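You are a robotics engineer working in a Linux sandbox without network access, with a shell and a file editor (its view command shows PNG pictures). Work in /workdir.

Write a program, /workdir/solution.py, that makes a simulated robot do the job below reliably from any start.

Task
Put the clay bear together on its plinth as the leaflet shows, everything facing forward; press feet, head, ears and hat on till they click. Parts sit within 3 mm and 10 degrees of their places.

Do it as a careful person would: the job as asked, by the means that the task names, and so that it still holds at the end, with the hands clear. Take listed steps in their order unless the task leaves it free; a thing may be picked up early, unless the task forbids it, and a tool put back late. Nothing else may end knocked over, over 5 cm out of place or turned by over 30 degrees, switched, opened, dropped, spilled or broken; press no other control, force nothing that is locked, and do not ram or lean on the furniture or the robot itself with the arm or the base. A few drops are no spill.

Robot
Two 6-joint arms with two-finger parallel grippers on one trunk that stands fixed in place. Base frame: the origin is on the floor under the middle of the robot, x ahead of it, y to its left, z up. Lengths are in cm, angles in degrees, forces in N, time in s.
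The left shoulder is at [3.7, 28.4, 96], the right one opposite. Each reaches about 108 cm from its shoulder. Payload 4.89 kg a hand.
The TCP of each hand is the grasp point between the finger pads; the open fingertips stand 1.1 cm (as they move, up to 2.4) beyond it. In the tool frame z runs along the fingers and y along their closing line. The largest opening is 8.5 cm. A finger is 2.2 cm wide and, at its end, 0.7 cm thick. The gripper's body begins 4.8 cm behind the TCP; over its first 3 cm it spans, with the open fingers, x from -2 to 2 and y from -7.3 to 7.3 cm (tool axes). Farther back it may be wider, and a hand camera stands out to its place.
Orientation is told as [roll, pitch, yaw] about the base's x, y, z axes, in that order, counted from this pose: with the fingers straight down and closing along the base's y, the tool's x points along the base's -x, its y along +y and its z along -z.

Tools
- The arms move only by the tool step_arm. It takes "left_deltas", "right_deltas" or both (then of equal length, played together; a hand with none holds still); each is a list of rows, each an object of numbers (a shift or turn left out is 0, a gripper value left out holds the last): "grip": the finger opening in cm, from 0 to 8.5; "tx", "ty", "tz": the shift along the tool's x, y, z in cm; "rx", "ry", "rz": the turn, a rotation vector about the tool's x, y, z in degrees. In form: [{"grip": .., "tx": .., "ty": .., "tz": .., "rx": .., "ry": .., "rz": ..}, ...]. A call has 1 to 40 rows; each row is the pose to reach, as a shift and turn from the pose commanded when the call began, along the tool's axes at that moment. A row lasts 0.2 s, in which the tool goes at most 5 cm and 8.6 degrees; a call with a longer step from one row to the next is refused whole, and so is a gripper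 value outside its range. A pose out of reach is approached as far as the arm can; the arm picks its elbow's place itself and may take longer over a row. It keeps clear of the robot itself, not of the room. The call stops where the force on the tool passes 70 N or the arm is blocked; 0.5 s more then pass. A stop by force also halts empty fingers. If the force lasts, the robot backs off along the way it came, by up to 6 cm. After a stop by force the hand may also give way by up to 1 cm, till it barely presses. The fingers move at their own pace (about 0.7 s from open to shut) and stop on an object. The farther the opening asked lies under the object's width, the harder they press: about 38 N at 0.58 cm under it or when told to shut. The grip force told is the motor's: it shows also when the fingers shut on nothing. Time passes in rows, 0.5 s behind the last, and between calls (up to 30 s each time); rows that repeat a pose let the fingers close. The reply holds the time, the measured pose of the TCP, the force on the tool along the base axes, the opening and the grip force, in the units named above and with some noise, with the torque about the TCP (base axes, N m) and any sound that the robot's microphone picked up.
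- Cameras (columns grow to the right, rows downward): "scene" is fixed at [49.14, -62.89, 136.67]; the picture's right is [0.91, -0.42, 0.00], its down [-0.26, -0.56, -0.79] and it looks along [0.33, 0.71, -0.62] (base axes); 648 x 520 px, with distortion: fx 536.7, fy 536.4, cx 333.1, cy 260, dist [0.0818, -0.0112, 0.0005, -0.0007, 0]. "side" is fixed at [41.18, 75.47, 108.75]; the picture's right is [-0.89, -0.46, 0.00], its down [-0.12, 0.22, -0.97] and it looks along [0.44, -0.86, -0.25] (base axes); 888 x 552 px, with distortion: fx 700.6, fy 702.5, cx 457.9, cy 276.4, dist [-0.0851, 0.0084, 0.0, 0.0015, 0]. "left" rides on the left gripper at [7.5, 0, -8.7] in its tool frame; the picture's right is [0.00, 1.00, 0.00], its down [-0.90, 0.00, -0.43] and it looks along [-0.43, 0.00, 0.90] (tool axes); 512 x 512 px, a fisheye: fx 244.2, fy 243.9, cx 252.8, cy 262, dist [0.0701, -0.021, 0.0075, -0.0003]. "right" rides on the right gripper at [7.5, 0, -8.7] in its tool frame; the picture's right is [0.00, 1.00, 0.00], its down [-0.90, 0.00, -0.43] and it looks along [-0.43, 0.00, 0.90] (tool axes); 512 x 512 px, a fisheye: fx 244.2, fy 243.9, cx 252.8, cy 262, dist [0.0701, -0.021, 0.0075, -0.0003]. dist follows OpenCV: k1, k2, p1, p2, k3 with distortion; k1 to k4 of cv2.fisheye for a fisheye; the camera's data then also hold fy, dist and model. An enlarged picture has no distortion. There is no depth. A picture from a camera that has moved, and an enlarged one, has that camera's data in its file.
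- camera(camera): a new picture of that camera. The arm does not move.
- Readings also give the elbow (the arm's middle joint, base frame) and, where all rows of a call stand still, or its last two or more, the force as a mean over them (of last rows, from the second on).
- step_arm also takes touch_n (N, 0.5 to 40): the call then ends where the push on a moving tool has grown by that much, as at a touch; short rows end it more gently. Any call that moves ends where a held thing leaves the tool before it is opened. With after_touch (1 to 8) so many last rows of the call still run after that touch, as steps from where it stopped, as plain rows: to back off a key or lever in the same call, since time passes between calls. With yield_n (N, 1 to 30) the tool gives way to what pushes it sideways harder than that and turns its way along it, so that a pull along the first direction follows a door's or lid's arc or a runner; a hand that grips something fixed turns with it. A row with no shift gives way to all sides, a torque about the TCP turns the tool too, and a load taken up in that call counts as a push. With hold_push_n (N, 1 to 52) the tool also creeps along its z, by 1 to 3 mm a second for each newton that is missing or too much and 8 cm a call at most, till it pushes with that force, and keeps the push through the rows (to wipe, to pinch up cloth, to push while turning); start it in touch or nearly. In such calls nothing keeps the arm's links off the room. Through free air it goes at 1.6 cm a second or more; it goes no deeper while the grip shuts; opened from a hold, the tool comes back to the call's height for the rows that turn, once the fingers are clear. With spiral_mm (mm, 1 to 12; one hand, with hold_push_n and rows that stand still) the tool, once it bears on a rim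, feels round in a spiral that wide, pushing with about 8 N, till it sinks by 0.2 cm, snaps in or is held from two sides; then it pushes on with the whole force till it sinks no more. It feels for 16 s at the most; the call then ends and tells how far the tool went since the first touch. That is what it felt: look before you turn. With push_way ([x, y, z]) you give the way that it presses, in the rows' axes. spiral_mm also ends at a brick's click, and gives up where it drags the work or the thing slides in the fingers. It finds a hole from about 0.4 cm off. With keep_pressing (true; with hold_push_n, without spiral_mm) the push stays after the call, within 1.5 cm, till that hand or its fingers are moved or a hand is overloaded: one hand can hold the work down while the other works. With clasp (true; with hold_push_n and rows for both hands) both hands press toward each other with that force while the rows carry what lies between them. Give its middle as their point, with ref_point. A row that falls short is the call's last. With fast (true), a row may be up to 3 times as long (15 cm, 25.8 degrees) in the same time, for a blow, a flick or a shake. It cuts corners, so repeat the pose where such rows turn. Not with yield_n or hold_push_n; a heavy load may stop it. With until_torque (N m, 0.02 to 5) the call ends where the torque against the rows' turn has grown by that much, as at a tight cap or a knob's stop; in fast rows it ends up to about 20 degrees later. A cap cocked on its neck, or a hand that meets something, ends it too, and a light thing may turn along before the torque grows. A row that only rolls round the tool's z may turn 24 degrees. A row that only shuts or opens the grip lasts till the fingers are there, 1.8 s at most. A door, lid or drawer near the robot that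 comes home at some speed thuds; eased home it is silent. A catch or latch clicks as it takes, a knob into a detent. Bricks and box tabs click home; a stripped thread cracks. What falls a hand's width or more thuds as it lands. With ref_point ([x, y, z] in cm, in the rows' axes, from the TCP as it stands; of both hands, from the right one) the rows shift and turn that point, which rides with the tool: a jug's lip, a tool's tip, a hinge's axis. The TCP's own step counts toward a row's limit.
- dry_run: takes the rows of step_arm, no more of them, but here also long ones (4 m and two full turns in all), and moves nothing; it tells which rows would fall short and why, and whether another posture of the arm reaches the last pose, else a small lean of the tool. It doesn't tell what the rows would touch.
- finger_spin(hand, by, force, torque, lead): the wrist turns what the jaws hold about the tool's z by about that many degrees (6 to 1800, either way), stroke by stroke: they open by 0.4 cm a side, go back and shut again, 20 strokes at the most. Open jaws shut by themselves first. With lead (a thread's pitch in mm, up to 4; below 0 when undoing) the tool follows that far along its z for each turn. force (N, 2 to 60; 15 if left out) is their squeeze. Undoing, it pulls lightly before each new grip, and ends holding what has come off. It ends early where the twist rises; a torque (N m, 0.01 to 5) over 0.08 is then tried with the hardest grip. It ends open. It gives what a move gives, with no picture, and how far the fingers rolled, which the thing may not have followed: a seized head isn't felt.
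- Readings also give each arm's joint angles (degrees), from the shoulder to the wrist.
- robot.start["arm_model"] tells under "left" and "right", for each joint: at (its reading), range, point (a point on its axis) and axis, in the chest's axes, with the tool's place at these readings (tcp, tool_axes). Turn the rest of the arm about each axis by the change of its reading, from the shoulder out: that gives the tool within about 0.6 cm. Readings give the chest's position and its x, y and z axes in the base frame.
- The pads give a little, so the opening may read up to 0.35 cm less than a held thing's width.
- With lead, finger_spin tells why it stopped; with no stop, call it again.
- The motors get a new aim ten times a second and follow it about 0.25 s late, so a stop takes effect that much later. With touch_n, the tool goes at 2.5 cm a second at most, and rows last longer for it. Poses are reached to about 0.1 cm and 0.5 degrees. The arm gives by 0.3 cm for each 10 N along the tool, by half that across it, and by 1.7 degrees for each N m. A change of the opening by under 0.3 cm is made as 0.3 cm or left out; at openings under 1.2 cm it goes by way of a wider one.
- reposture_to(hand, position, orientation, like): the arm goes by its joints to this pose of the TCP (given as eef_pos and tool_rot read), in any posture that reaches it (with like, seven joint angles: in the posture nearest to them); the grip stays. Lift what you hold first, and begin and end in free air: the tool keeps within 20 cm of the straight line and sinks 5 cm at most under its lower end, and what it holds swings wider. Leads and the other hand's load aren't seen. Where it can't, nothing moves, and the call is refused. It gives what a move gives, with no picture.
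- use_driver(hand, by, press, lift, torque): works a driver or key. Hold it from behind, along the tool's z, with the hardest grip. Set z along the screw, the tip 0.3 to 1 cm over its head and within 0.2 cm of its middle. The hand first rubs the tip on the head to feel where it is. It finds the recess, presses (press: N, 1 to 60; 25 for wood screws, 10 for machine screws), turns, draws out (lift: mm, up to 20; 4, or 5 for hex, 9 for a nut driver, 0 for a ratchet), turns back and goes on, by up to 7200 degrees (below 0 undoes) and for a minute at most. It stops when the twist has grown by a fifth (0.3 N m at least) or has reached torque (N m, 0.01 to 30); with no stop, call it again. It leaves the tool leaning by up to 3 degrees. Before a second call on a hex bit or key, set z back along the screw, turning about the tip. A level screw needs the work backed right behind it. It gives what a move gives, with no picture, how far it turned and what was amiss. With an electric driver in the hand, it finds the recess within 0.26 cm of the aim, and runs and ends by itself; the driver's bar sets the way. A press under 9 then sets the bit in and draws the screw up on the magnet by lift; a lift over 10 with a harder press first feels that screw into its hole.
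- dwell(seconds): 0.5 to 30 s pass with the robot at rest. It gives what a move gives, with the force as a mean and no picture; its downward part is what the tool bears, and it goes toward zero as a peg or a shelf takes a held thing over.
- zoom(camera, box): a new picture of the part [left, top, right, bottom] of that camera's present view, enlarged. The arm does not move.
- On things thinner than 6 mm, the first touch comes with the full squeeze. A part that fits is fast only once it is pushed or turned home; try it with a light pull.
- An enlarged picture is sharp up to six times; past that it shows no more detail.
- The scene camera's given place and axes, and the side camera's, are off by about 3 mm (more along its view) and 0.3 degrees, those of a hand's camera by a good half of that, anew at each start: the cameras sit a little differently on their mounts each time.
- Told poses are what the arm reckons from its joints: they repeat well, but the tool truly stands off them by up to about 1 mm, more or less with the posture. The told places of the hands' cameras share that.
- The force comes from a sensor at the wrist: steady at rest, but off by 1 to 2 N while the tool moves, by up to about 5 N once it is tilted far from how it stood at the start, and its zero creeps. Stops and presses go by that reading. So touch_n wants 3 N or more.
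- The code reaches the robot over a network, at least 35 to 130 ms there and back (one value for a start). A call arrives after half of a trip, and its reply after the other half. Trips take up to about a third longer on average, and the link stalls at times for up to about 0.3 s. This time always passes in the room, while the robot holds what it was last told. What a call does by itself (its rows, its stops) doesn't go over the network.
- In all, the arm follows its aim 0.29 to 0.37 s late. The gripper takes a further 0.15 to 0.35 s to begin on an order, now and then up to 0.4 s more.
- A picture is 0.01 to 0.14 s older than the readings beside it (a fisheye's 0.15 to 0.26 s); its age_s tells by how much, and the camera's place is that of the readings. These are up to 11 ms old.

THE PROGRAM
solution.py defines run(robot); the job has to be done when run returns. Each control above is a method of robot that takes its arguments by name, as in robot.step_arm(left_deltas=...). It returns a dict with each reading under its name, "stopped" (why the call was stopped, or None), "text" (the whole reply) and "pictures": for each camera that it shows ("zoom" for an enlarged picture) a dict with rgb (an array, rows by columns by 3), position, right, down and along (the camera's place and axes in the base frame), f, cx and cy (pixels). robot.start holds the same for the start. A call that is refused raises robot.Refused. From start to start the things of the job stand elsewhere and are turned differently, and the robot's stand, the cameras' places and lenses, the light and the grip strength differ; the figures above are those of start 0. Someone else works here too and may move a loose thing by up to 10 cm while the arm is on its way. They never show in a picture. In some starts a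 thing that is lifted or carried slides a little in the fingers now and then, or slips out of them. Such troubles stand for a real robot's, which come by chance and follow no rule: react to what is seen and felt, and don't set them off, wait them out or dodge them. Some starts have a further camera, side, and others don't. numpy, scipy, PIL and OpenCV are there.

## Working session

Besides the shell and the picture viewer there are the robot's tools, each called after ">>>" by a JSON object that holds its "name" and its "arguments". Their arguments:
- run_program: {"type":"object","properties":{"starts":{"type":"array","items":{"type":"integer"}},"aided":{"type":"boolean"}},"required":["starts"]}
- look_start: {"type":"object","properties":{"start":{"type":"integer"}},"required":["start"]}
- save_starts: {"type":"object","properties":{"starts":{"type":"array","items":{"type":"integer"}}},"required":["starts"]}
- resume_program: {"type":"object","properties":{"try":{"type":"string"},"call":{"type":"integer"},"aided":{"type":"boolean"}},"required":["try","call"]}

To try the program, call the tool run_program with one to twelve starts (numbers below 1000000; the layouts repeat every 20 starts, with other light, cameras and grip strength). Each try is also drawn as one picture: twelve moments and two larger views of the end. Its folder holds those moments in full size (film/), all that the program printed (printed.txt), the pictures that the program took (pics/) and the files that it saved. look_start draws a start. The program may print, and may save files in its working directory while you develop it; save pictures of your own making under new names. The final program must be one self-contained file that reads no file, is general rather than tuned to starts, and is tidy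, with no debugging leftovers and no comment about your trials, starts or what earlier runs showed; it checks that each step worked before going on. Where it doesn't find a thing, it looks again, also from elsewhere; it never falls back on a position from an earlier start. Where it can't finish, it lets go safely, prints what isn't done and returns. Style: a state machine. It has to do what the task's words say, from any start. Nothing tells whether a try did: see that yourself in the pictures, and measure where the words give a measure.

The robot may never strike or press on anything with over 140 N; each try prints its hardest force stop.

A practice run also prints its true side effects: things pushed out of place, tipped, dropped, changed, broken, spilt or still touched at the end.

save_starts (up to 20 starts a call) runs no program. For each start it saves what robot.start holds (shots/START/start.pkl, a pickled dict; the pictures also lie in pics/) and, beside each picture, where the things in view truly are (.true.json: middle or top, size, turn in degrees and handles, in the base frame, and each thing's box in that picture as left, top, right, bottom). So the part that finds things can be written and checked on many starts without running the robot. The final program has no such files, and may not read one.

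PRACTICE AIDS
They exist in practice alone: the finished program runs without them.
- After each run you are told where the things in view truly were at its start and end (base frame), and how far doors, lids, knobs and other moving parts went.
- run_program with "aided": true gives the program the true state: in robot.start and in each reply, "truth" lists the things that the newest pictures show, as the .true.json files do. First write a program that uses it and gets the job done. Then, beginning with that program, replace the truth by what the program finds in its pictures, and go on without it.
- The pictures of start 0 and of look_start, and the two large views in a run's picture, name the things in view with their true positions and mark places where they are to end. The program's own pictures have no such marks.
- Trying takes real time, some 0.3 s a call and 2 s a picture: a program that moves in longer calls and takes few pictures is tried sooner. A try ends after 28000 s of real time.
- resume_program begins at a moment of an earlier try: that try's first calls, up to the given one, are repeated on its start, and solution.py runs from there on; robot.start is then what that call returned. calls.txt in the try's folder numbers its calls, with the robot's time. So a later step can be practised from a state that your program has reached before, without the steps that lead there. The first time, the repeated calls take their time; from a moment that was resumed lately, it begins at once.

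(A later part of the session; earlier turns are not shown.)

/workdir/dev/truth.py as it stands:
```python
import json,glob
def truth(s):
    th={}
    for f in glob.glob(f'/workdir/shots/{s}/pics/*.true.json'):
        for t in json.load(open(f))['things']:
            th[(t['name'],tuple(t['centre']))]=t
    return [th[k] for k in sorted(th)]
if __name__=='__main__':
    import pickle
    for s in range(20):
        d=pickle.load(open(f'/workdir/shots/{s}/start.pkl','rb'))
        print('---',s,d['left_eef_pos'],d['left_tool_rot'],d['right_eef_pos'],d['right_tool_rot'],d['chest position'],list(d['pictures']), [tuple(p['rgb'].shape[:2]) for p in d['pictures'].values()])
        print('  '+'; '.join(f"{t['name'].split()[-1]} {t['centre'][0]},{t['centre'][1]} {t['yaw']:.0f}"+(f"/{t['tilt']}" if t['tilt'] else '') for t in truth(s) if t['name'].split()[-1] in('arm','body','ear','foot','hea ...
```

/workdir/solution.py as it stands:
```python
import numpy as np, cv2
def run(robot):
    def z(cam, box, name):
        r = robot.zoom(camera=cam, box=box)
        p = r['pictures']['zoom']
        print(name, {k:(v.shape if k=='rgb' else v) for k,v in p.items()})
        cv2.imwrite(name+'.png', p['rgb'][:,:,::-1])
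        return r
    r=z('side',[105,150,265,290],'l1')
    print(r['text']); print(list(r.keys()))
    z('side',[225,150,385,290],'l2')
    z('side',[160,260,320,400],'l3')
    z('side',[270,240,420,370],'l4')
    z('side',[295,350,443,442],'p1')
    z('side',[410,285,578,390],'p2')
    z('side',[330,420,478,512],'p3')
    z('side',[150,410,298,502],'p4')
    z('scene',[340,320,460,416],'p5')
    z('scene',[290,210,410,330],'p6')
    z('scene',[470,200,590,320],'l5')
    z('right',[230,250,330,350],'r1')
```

View /workdir/view/a.png

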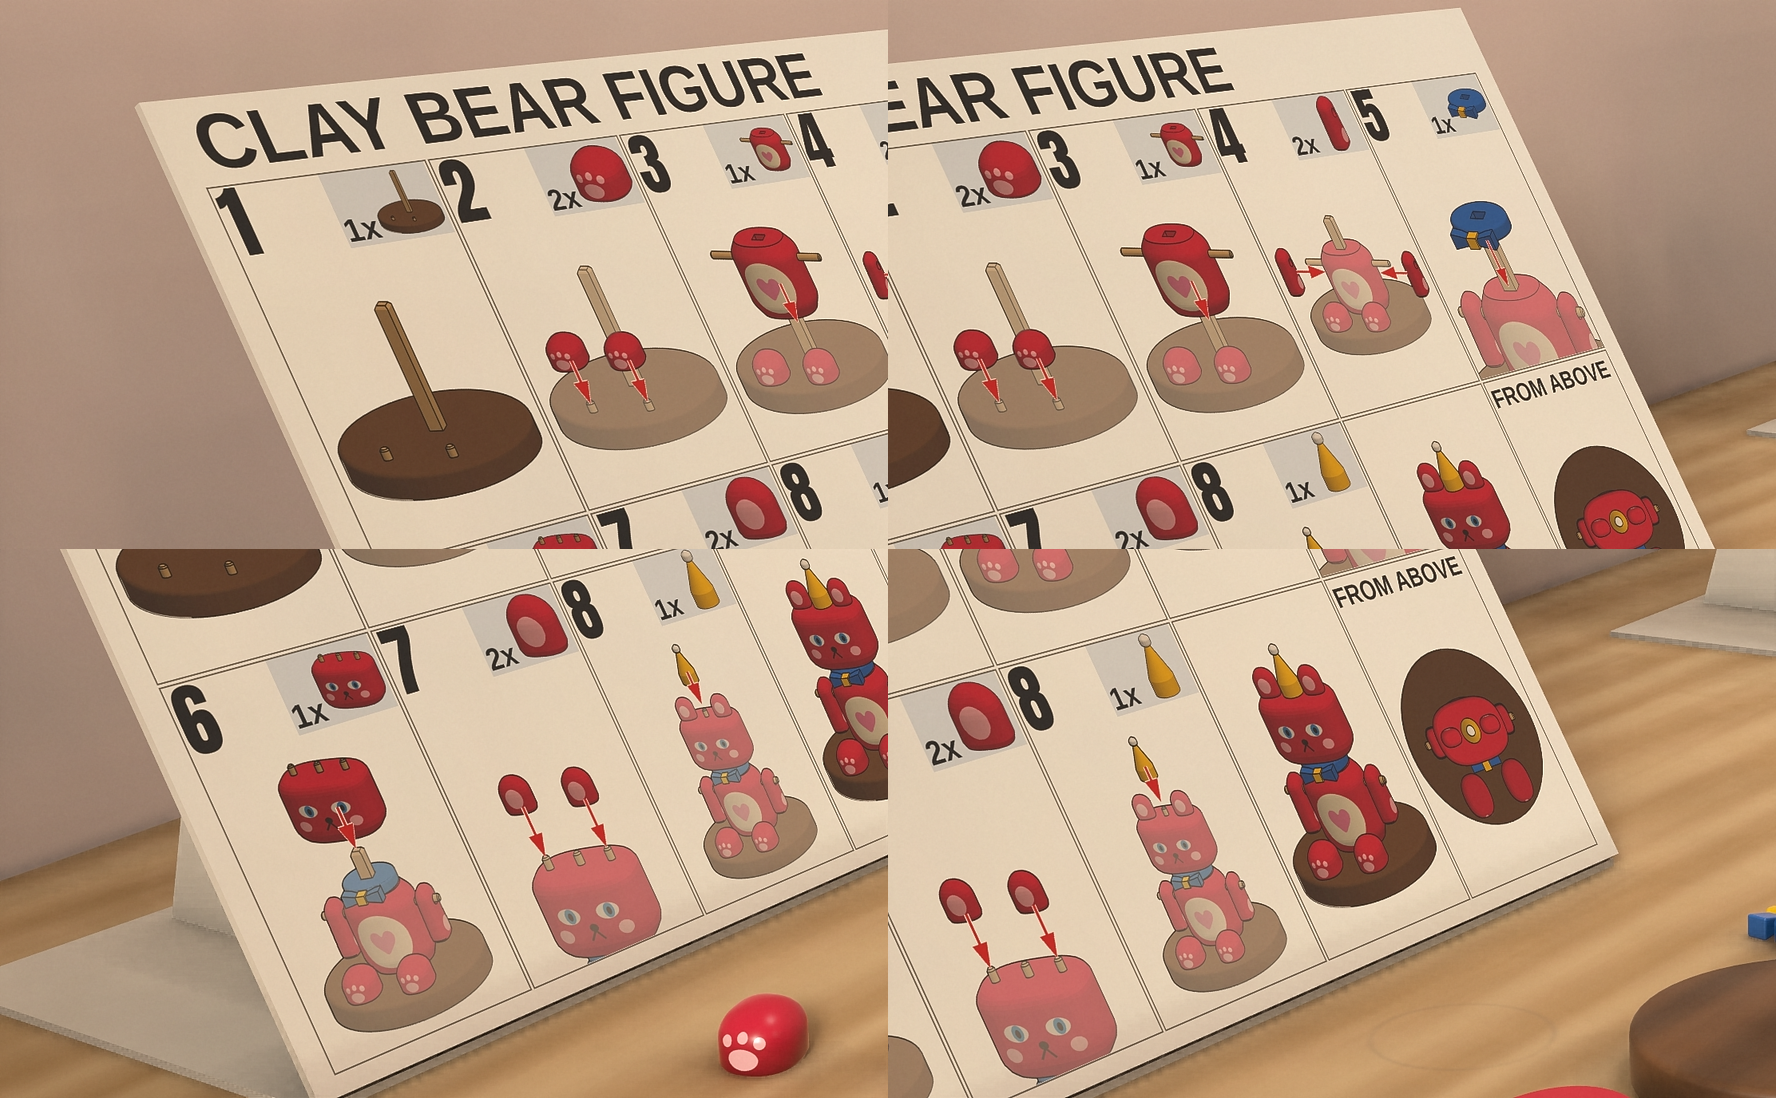

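View /workdir/view/b.png

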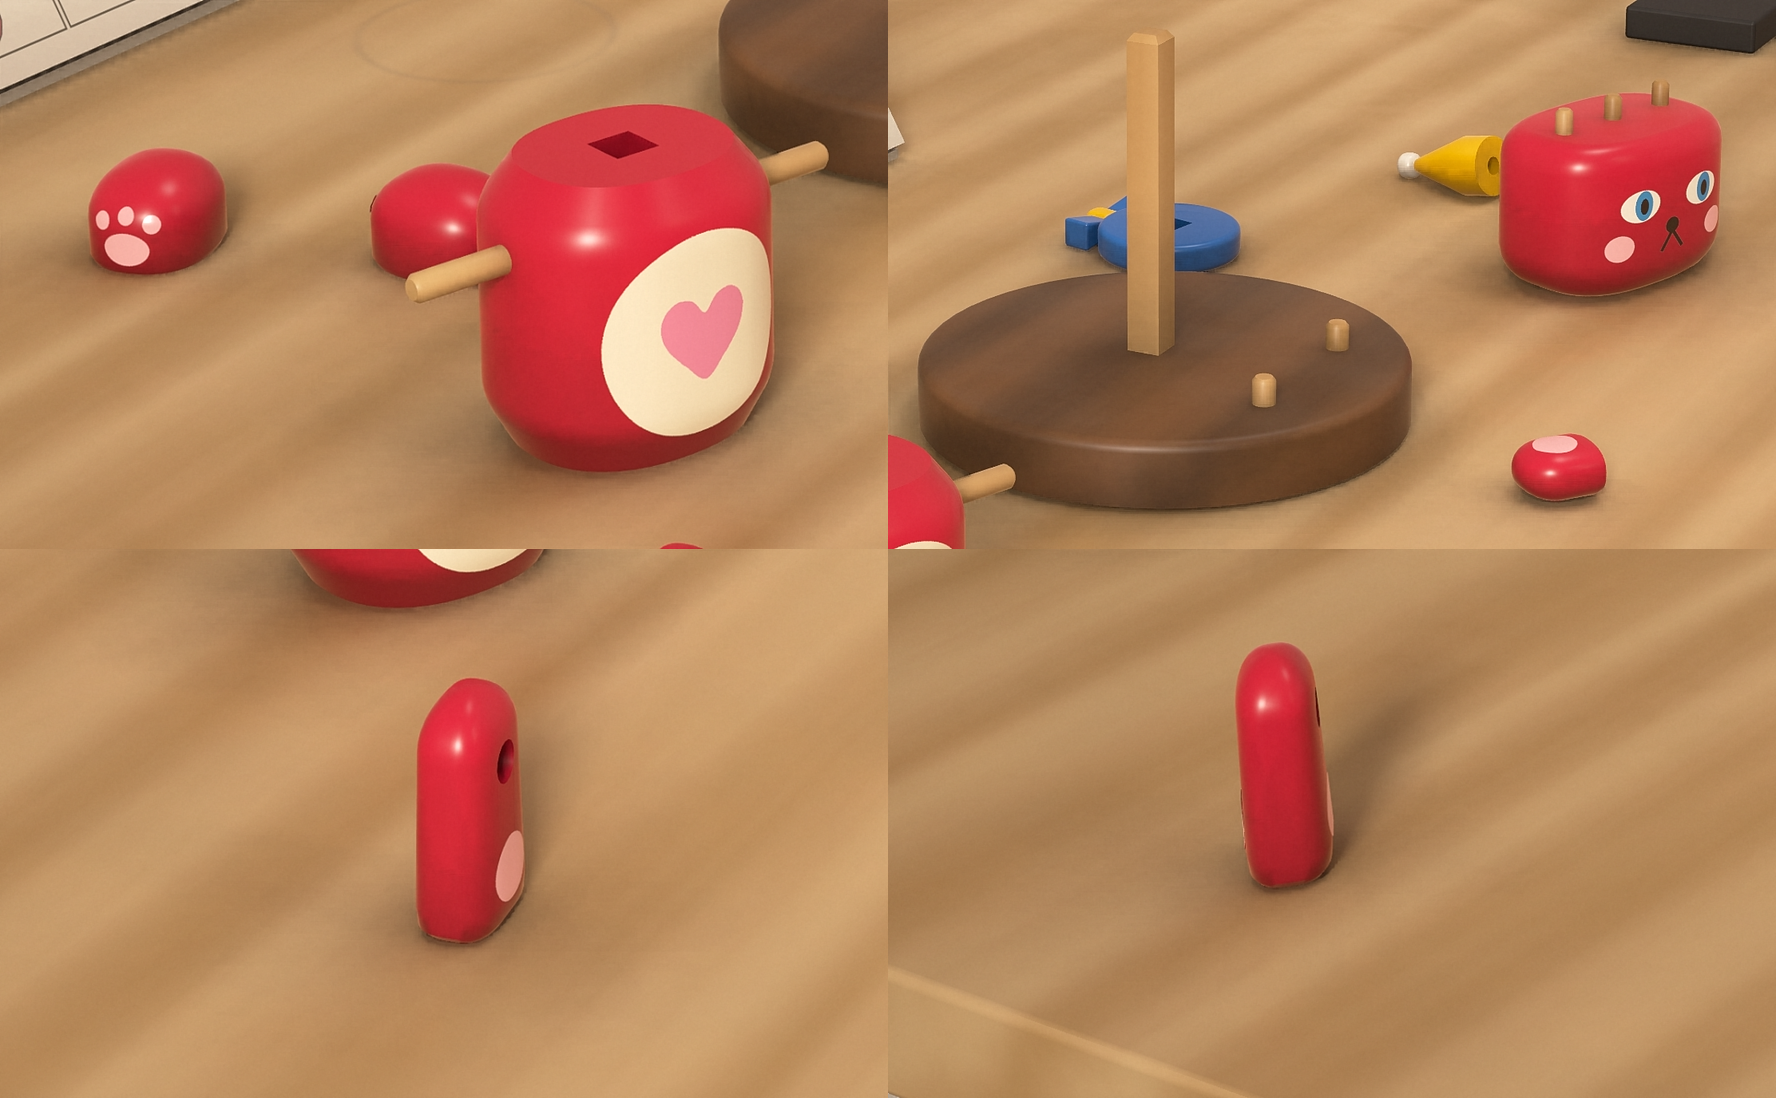

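View /workdir/view/c.png

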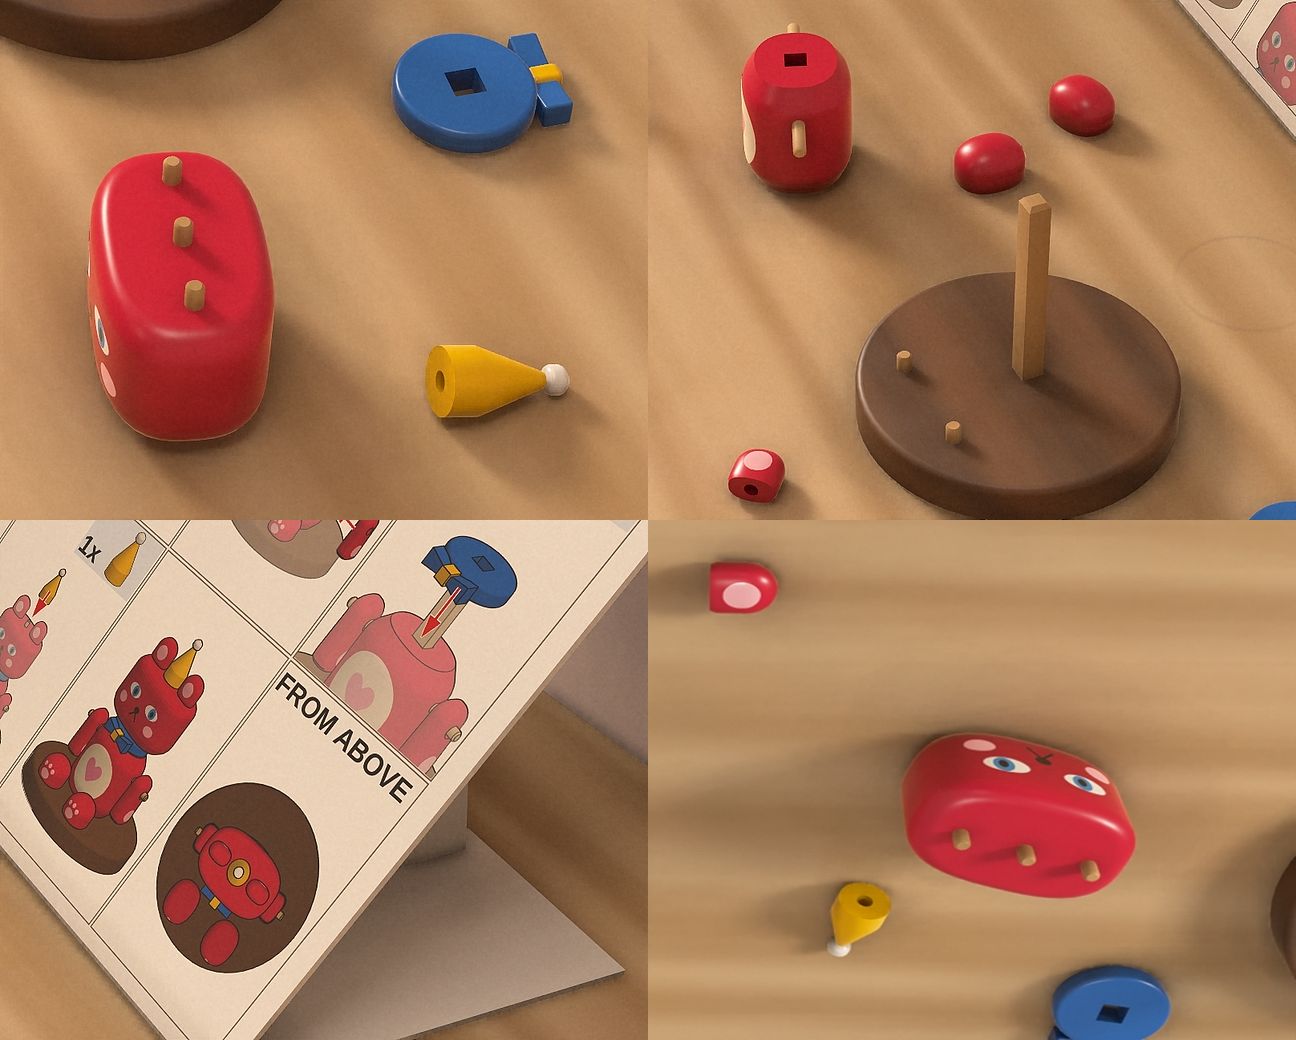

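```bash
cd /workdir
cat > dev/base.py <<'E'
import numpy as np, cv2, pickle, time
from scipy.spatial.transform import Rotation
R0 = np.diag([-1., 1., -1.])
def rot(v): return cv2.Rodrigues(np.asarray(v, float))[0]
def rotvec(R): return Rotation.from_matrix(R).as_rotvec()
def rx(d): return rot([np.radians(d),0,0])
def ry(d): return rot([0,np.radians(d),0])
def rz(d): return rot([0,0,np.radians(d)])
def pose(R=None, p=(0,0,0)):
    T=np.eye(4); T[:3,:3]=np.eye(3) if R is None else R; T[:3,3]=p; return T
def inv(T): return pose(T[:3,:3].T, -T[:3,:3].T@T[:3,3])
def tool_pose(r, side):
    a,b,c=r[side+'_tool_rot']; return pose(rz(c)@ry(b)@rx(a)@R0, r[side+'_eef_pos'])
def project(p, X):
    X=np.atleast_2d(X)-p['position']; c=X@np.array([p['right'],p['down'],p['along']]).T
    if p.get('model')=='fisheye':
        r=np.hypot(c[:,0],c[:,1])+1e-9; t=np.arctan2(r,c[:,2]); k=p['dist']
        td=t*(1+k[0]*t**2+k[1]*t**4+k[2]*t**6+k[3]*t**8); x,y=c[:,0]/r*td,c[:,1]/r*td
    else:
        x,y=c[:,0]/c[:,2],c[:,1]/c[:,2]
        if 'dist' in p:
            k=p['dist']; r2=x*x+y*y; s=1+k[0]*r2+k[1]*r2**2+k[4]*r2**3
            x,y=x*s+2*k[2]*x*y+k[3]*(r2+2*x*x), y*s+k[2]*(r2+2*y*y)+2*k[3]*x*y
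    return np.c_[p['f']*x+p['cx'], p.get('fy',p['f'])*y+p['cy']]
CAM=pose(np.array([[0,1,0],[-.9026,0,-.4304],[-.4304,0,.9026]]).T,(7.5,0,-8.7))
class Bot:
    def __init__(s, robot):
        s.robot=robot; s.r=robot.start; s.cams={k:{a:b for a,b in v.items() if a!='rgb'} for k,v in robot.start.get('pictures',{}).items()}; s.n=0; s.log=[]
    def T(s, side): return tool_pose(s.r, side)
    def step(s, **kw):
        t=time.time(); r=s.robot.step_arm(**kw); s.r=r; s.dt=time.time()-t
        if r['stopped']: print('   stopped:', r['stopped'])
        return r
    def rows(s, side, Ts, grip=None, cm=3.5, deg=7, hold=1):
        A=s.T(side); Ai=inv(A); out=[]
        for B in Ts:
            w=rotvec(A[:3,:3].T@B[:3,:3]); d=B[:3,3]-A[:3,3]
            n=max(1,int(np.ceil(max(np.linalg.norm(d)/cm, np.degrees(np.linalg.norm(w))/deg))))
            for i in range(1,n+1):
                D=Ai@pose(A[:3,:3]@rot(w*i/n), A[:3,3]+d*i/n); v=np.degrees(rotvec(D[:3,:3]))
                row=dict(zip(('tx','ty','tz','rx','ry','rz'),map(float,(*D[:3,3],*v))))
                if grip is not None: row['grip']=float(grip)
                out.append(row)
            A=B
        return out+[out[-1]]*hold
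    def move(s, side, *Ts, grip=None, cm=3.5, deg=7, hold=1, **kw):
        return s.step(**{side+'_deltas':s.rows(side,Ts,grip,cm,deg,hold)}, **kw)
    def grip(s, side, w, n=1):
        return s.step(**{side+'_deltas':[{'grip':float(w)}]*n})
    def cam(s, name):
        p=dict(s.cams[name])
        if name in ('left','right'):
            C=s.T(name)@CAM; p.update(position=C[:3,3],right=C[:3,0],down=C[:3,1],along=C[:3,2])
        return p
    def keep(s, tag, cam, p):
        q={k:v for k,v in p.items() if k!='rgb'}; q.update(tag=tag,cam=cam,file=f'z{s.n:03d}_{tag}.png',T={a:s.T(a) for a in('left','right')},width={a:s.r[a+'_width'] for a in('left','right')})
        cv2.imwrite(q['file'],p['rgb'][:,:,::-1]); s.log.append(q); s.n+=1; pickle.dump(s.log,open('log.pkl','wb'))
    def zoom(s, name, X, rad, tag='z'):
        p=s.cam(name); X=np.asarray(X,float)
        d=np.array([[a,b,c] for a in(-1,0,1) for b in(-1,0,1) for c in(-1,0,1) if a or b or c],float); d/=np.linalg.norm(d,axis=1)[:,None]
        uv=project(p,X+rad*d); lo,hi=uv.min(0),uv.max(0); h,w=s.robot.start['pictures'][name]['rgb'].shape[:2] if name in('scene','side') else (512,512)
        box=[int(max(0,lo[0])),int(max(0,lo[1])),int(min(w,hi[0]+1)),int(min(h,hi[1]+1))]
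        t=time.time()
        try: r=s.robot.zoom(camera=name,box=box)
        except s.robot.Refused as e: print('zoom refused',box,e); return None
        s.dt=time.time()-t; s.truth=r.get('truth')
        s.keep(tag,name,r['pictures']['zoom']); return r['pictures']['zoom']
    def full(s,name,tag='full'):
        r=s.robot.camera(camera=name); s.truth=r.get('truth'); s.keep(tag,name,r['pictures'][name]); return r['pictures'][name]
def down(yaw=0,lean=0): return rz(yaw)@ry(-lean)@R0
E
cat > dev/e1.py <<'E'
def run(robot):
    b=Bot(robot); t0=time.time()
    print(robot.start['truth'])
    r=b.move('left',pose(down(0),(70,10,95)))
    print(b.dt,r['text'],list(r.keys()),list(r.get('pictures',{})))
    r=b.move('right',pose(down(0),(60,-35,100)))
    things={'body':((80.3,14.4,76.3),5.3),'armA':((72.7,25,75.5),2.6),'footA':((87.6,9.9,74.5),2.2),'footB':((93.4,12,74.5),2.2),'plinth':((81.8,-4,77),8),'earA':((70.9,-3.7,74.2),1.7),
      'head':((75.5,-20,76.1),4.7),'collar':((88,-15.6,74),3.2),'hat':((82.7,-25,74.2),2.4),'earB':((66.5,-28.4,74.2),1.7)}
    def look(side,name,yaw,lean,dist,extra=()):
        X,rad=things[name]; R=down(yaw,lean)
        # camera looks at X along the tool direction tilted 15 deg toward the fingers
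        d=R@np.array([-np.sin(np.radians(12)),0,np.cos(np.radians(12))])
        p=np.array(X)-dist*d-R@CAM[:3,3]
        T=pose(R,p); A=b.T(side); hi=max(A[2,3],p[2],88)
        A2=A.copy();A2[2,3]=hi; T2=T.copy();T2[2,3]=hi
        for W in (A2,T2,T):
            if np.abs(W-b.T(side)).max()>.05: r=b.move(side,W,touch_n=None) if False else b.move(side,W)
        print(name,yaw,lean,np.round(p,1),b.r[side+'_eef_pos'],b.r[side+'_tool_rot'],b.r[side+'_joint angles'],round(b.dt,1),end=' ')
        for n in (name,)+tuple(extra): b.zoom(side,*things[n],tag=n)
        print(round(b.dt,1))
    for yaw,lean in ((0,-12),(0,30),(-60,35),(-110,35),(50,30)):
        look('left','body',yaw,lean,24,('footA','footB','armA'))
    for yaw,lean in ((50,30),(0,-12),(0,40),(-70,35)):
        look('left','plinth',yaw,lean,27,('earA',))
    b.move('left',pose(down(-70,35),(70,10,100)))
    b.move('left',pose(down(0),(60,35,100)))
    for yaw,lean in ((0,-12),(0,35),(60,35),(110,35),(-45,30)):
        look('right','head',yaw,lean,24,('hat','collar','earB'))
    print(time.time()-t0)
E
cat dev/base.py dev/e1.py > solution.py
```

```text
(no output)
```

>>> {"name": "run_program", "arguments": {"starts": [0], "aided": true}}

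```text
start 0: the program ran to its end; ended at 75 s after 83 calls; force stops 0; side effects: none; picture: runs/004_start0/film.png
truly, at the start (base frame, cm): bear body middle [80.3, 14.4, 76.3], turned -111.0 degrees; bear arm middle [72.7, 25.0, 75.5], turned -171.0 degrees; bear arm middle [91.6, 31.2, 75.5], turned 45.0 degrees; bow collar middle [88.0, -15.6, 74.0], turned 78.0 degrees; bear foot middle [87.6, 9.9, 74.5], turned 87.0 degrees; bear foot middle [93.4, 12.0, 74.5], turned -166.0 degrees; bear head middle [75.5, -20.0, 76.1], turned -110.0 degrees; bear ear middle [70.9, -3.7, 74.2], turned 140.0 degrees; bear ear middle [66.5, -28.4, 74.2], turned 178.0 degrees; party hat middle [82.7, -25.0, 74.2], turned -67.0 degrees; heart blank middle [69.7, -47.0, 73.9], turned -90.0 degrees; round plinth middle [81.8, -4.0, 78.7], turned -90.0 degrees; bear blank middle [69.9, -55.0, 73.9], turned -90.0 degrees
truly, at the end (base frame, cm): bear body middle [80.3, 14.4, 76.3], turned -111.0 degrees; bear arm middle [72.7, 25.0, 75.5], turned -171.0 degrees; bear arm middle [91.6, 31.2, 75.5], turned 45.0 degrees; bow collar middle [88.0, -15.6, 74.0], turned 78.0 degrees; bear foot middle [87.6, 9.9, 74.5], turned 87.0 degrees; bear foot middle [93.4, 12.0, 74.5], turned -166.0 degrees; bear head middle [75.5, -20.0, 76.1], turned -110.0 degrees; bear ear middle [70.9, -3.7, 74.2], turned 140.0 degrees; bear ear middle [66.5, -28.4, 74.2], turned 178.0 degrees; party hat middle [82.7, -25.0, 74.2], turned -67.0 degrees; round plinth middle [81.8, -4.0, 78.7], turned -90.0 degrees; heart blank middle [69.7, -47.0, 73.9], turned -90.0 degrees; anvil pad middle [81.3, -51.0, 74.1], turned -90.0 degrees; bear blank middle [69.9, -55.0, 73.9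], turned -90.0 degrees; leaflet middle [110.4, 0.3, 86.8], turned -94.0 degrees
2, 0.3, 0.0]
right_torque: [-0.05, -0.04, 0.02]
right_width: 8.52
right_finger_force: 0.0
right_joint angles: [2.0, 1.4, 0.0, 102.0, 103.4, 90.1, 2.2]
right_elbow: [7.01, -41.29, 138.49]
left joints allow a turn about the tool's z of: [190.0, -160.0]
chest position: [-0.01, 0.0, 96.01]
chest axes: [[1.0, -0.0001, 0.0], [0.0001, 1.0, -0.0001], [0.0, 0.0001, 1.0]] ['stopped', 'text', 't', 'left_eef_pos', 'left_tool_rot', 'left_wrist_force', 'left_torque', 'left_width', 'left_finger_force', 'left_joint angles', 'left_elbow', 'right_eef_pos', 'right_tool_rot', 'right_wrist_force', 'right_torque', 'right_width', 'right_finger_force', 'right_joint angles', 'right_elbow', "left joints allow a turn about the tool's z of", 'chest position', 'chest axes', 'truth', 'pictures'] []
body 0 -12 [85.8 14.4 90.2] [85.79, 14.36, 90.19] [0.1, 12.0, 0.0] [9.4, 68.1, 0.0, 16.0, 72.2, 88.1, 9.2] 2.0 0.7
body 0 30 [75.1 14.4 90.4] [75.05, 14.32, 90.31] [0.1, -29.9, 0.0] [13.7, 33.0, 0.0, 97.0, 159.1, 96.9, 11.9] 1.7 0.8
body -60 35 [77.1 20.  89.8] [77.06, 19.99, 89.82] [0.1, -34.8, -60.1] [-3.0, 33.7, 0.0, 95.4, 146.5, 59.4, -58.3] 1.1 0.8
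body -110 35 [82.5 20.4 89.8] [82.57, 20.43, 89.87] [0.3, -34.9, -110.2] [-3.4, 51.2, 0.0, 54.1, 89.9, 58.3, -117.9] 1.4 0.7
body 50 30 [76.9 10.4 90.4] [76.91, 10.39, 90.29] [-0.3, -30.1, 50.6] [22.7, 43.2, 0.0, 73.3, 126.3, 118.6, 70.7] 1.7 0.8
plinth 50 30 [77.2 -9.5 93.3] [77.13, -9.55, 93.27] [0.3, -30.2, 49.8] [35.1, 62.5, 0.0, 30.2, 95.4, 120.1, 84.3] 1.7 1.0
plinth 0 -12 [87.3 -4.  93.9] [82.2, -6.49, 93.84] [4.2, -8.5, 23.3] [26.4, 73.8, 0.0, 2.3, 78.4, 99.2, 49.8] 0.6 0.8
plinth 0 40 [71.9 -4.  91.8] [71.89, -4.03, 91.8] [-0.1, -39.9, 0.2] [31.1, 40.5, 0.0, 86.9, 163.0, 109.3, 25.0] 1.4 0.8
plinth -70 35 [78.9  4.1 92.6] [78.86, 4.1, 92.53] [0.3, -35.0, -70.1] [9.5, 40.4, 0.0, 79.0, 138.7, 60.2, -55.4] 1.3 0.9
head 0 -12 [ 81. -20.  90.] [80.98, -20.0, 90.07] [0.0, 11.9, 0.1] [6.1, 51.9, 0.0, 47.6, 87.6, 88.8, 5.8] 1.4 0.7
head 0 35 [ 69.1 -20.   89.6] [69.09, -20.01, 89.65] [-0.3, -35.2, -0.3] [9.9, 26.7, 0.0, 113.8, 175.3, 96.1, 8.3] 1.6 0.9
head 60 35 [ 72.3 -25.6  89.6] [72.31, -25.54, 89.69] [0.2, -35.4, 59.8] [-8.9, 27.5, 0.0, 105.6, 147.2, 57.3, -64.6] 2.2 0.8
head 110 35 [ 77.7 -26.   89.6] [77.69, -26.0, 89.6] [0.4, -35.1, 110.0] [-7.8, 43.8, 0.0, 67.2, 92.4, 59.7, -123.0] 1.7 0.7
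head -45 30 [ 71.8 -16.3  90.2] [71.83, -16.36, 90.15] [0.2, -29.7, -45.0] [19.1, 33.7, 0.0, 91.5, 139.5, 116.4, 60.7] 1.1 0.7
104.5810604095459
```

```bash
cd /workdir; head -c 3800 runs/004_start0/printed.txt | tail -c 1800; cat > dev/sheet.py <<'E'
import sys,cv2,numpy as np,glob,os
def sheet(files,out,cols=5,size=384):
    ims=[]
    for f in files:
        im=cv2.imread(f) if isinstance(f,str) else f
        s=size/max(im.shape[:2]); im=cv2.resize(im,None,fx=s,fy=s,interpolation=cv2.INTER_AREA)
        c=np.zeros((size,size,3),np.uint8); c[:im.shape[0],:im.shape[1]]=im[:size,:size]
        if isinstance(f,str): cv2.putText(c,os.path.basename(f)[:-4],(3,14),0,.5,(0,255,0),1)
        ims.append(c)
    while len(ims)%cols: ims.append(ims[0]*0)
    cv2.imwrite(out,np.vstack([np.hstack(ims[i:i+cols]) for i in range(0,len(ims),cols)]))
if __name__=='__main__':
    sheet(sys.argv[3:],'/workdir/view/s.png',int(sys.argv[1]),int(sys.argv[2]))
E
python3 dev/sheet.py 8 240 runs/004_start0/z*.png
```

```text
, 35.11, 131.71]
right_eef_pos: [54.65, -26.91, 105.19]
right_tool_rot: [-0.1, 0.0, -0.2]
right_wrist_force: [-0.2, 0.3, 0.0]
right_torque: [-0.05, -0.04, 0.02]
right_width: 8.52
right_finger_force: 0.0
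right_joint angles: [2.0, 1.4, 0.0, 102.0, 103.4, 90.1, 2.2]
right_elbow: [7.01, -41.29, 138.49]
left joints allow a turn about the tool's z of: [190.0, -160.0]
chest position: [-0.01, 0.0, 96.01]
chest axes: [[1.0, -0.0001, 0.0], [0.0001, 1.0, -0.0001], [0.0, 0.0001, 1.0]] ['stopped', 'text', 't', 'left_eef_pos', 'left_tool_rot', 'left_wrist_force', 'left_torque', 'left_width', 'left_finger_force', 'left_joint angles', 'left_elbow', 'right_eef_pos', 'right_tool_rot', 'right_wrist_force', 'right_torque', 'right_width', 'right_finger_force', 'right_joint angles', 'right_elbow', "left joints allow a turn about the tool's z of", 'chest position', 'chest axes', 'truth', 'pictures'] []
body 0 -12 [85.8 14.4 90.2] [85.79, 14.36, 90.19] [0.1, 12.0, 0.0] [9.4, 68.1, 0.0, 16.0, 72.2, 88.1, 9.2] 2.0 0.7
body 0 30 [75.1 14.4 90.4] [75.05, 14.32, 90.31] [0.1, -29.9, 0.0] [13.7, 33.0, 0.0, 97.0, 159.1, 96.9, 11.9] 1.7 0.8
body -60 35 [77.1 20.  89.8] [77.06, 19.99, 89.82] [0.1, -34.8, -60.1] [-3.0, 33.7, 0.0, 95.4, 146.5, 59.4, -58.3] 1.1 0.8
body -110 35 [82.5 20.4 89.8] [82.57, 20.43, 89.87] [0.3, -34.9, -110.2] [-3.4, 51.2, 0.0, 54.1, 89.9, 58.3, -117.9] 1.4 0.7
body 50 30 [76.9 10.4 90.4] [76.91, 10.39, 90.29] [-0.3, -30.1, 50.6] [22.7, 43.2, 0.0, 73.3, 126.3, 118.6, 70.7] 1.7 0.8
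plinth 50 30 [77.2 -9.5 93.3] [77.13, -9.55, 93.27] [0.3, -30.2, 49.8] [35.1, 62.5, 0.0, 30.2, 95.4, 120.1, 84.3] 1.7 1.0
plinth 0 -12 [87.3 -4.  93.9] [82.2, -6.49, 93.84] [4.2, -8.5, 23.3] [26.4, 73.8, 0.0, 2.3, 78.4, 99.2, 49.8] 0.6 0.8
plinth 0 40 [71.9 -4.  91.8] [71.89, -4.03, 91.8] [-0.1, -39.9, 
```

View /workdir/view/s.png

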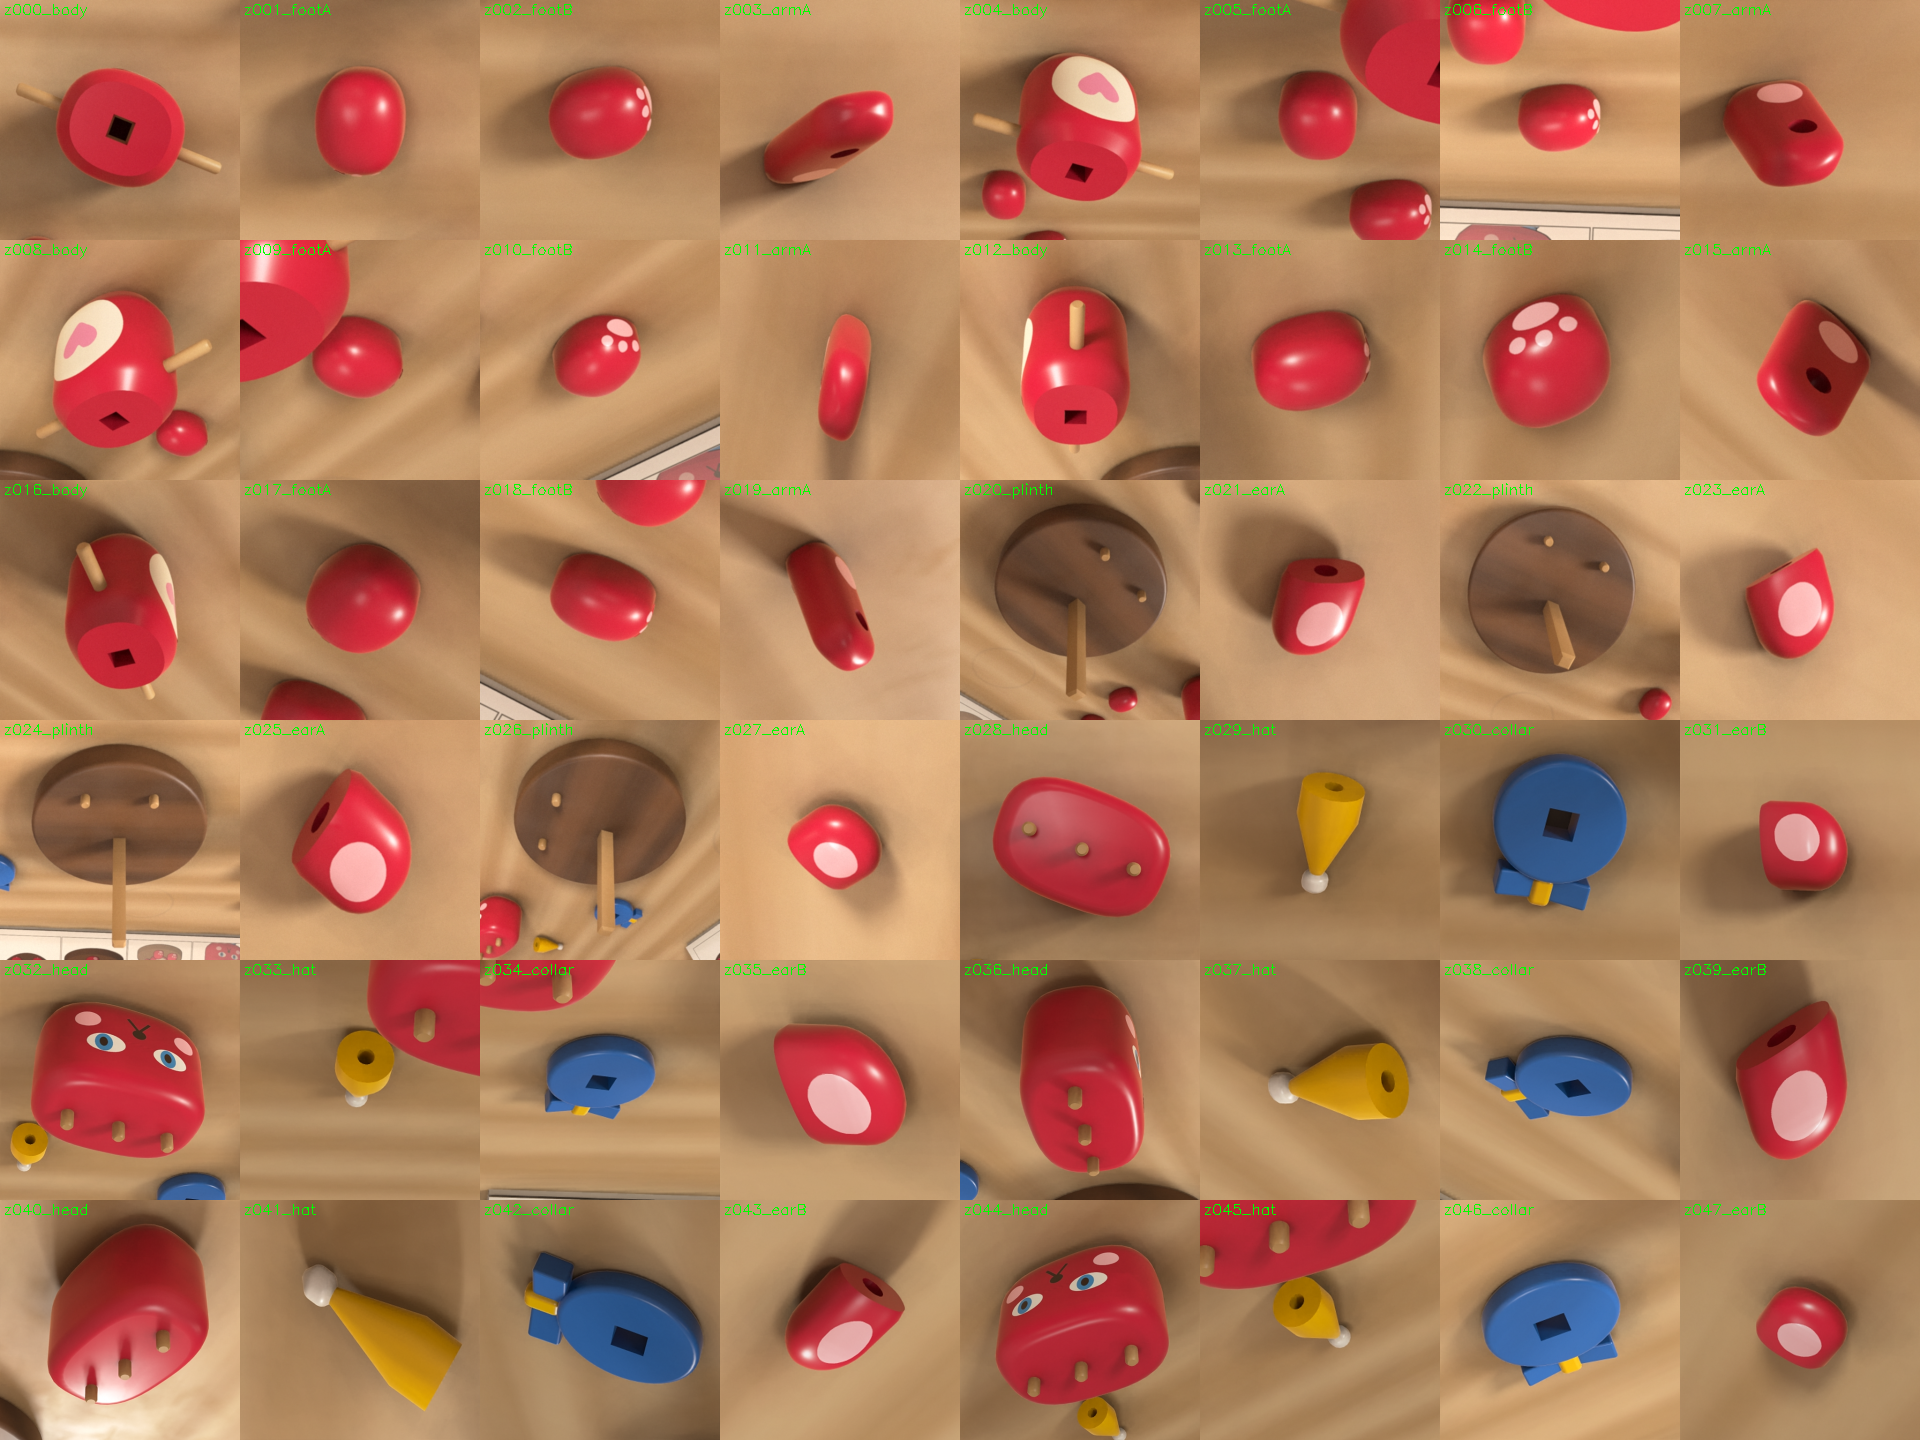

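View /workdir/runs/004_start0/film.png

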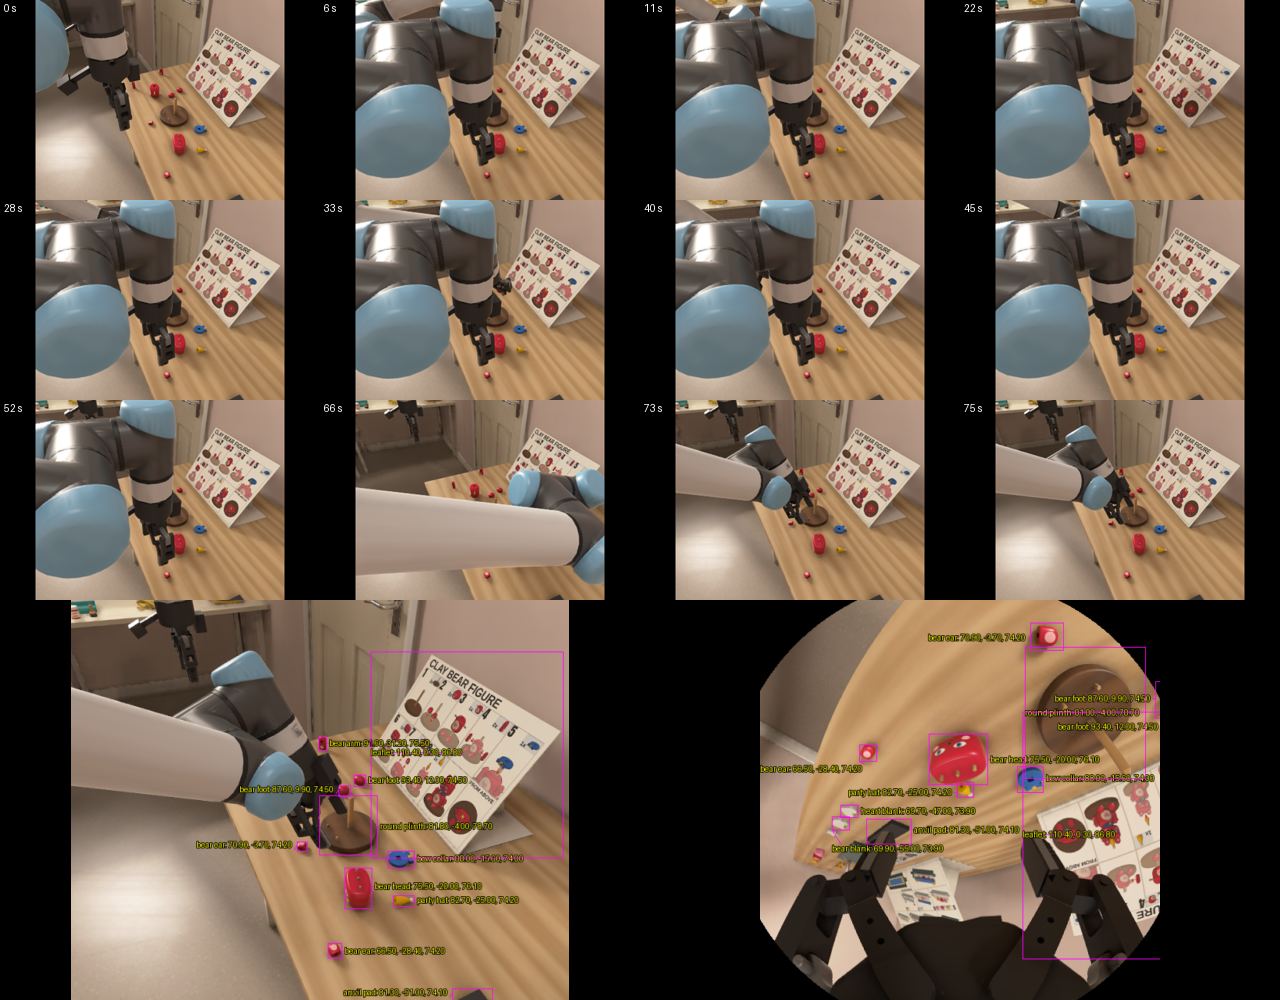

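```bash
cd /workdir/runs/004_start0; python3 /workdir/dev/sheet.py 3 512 z000* z022* z028* z030* z031* z041*
```

```text
(no output)
```

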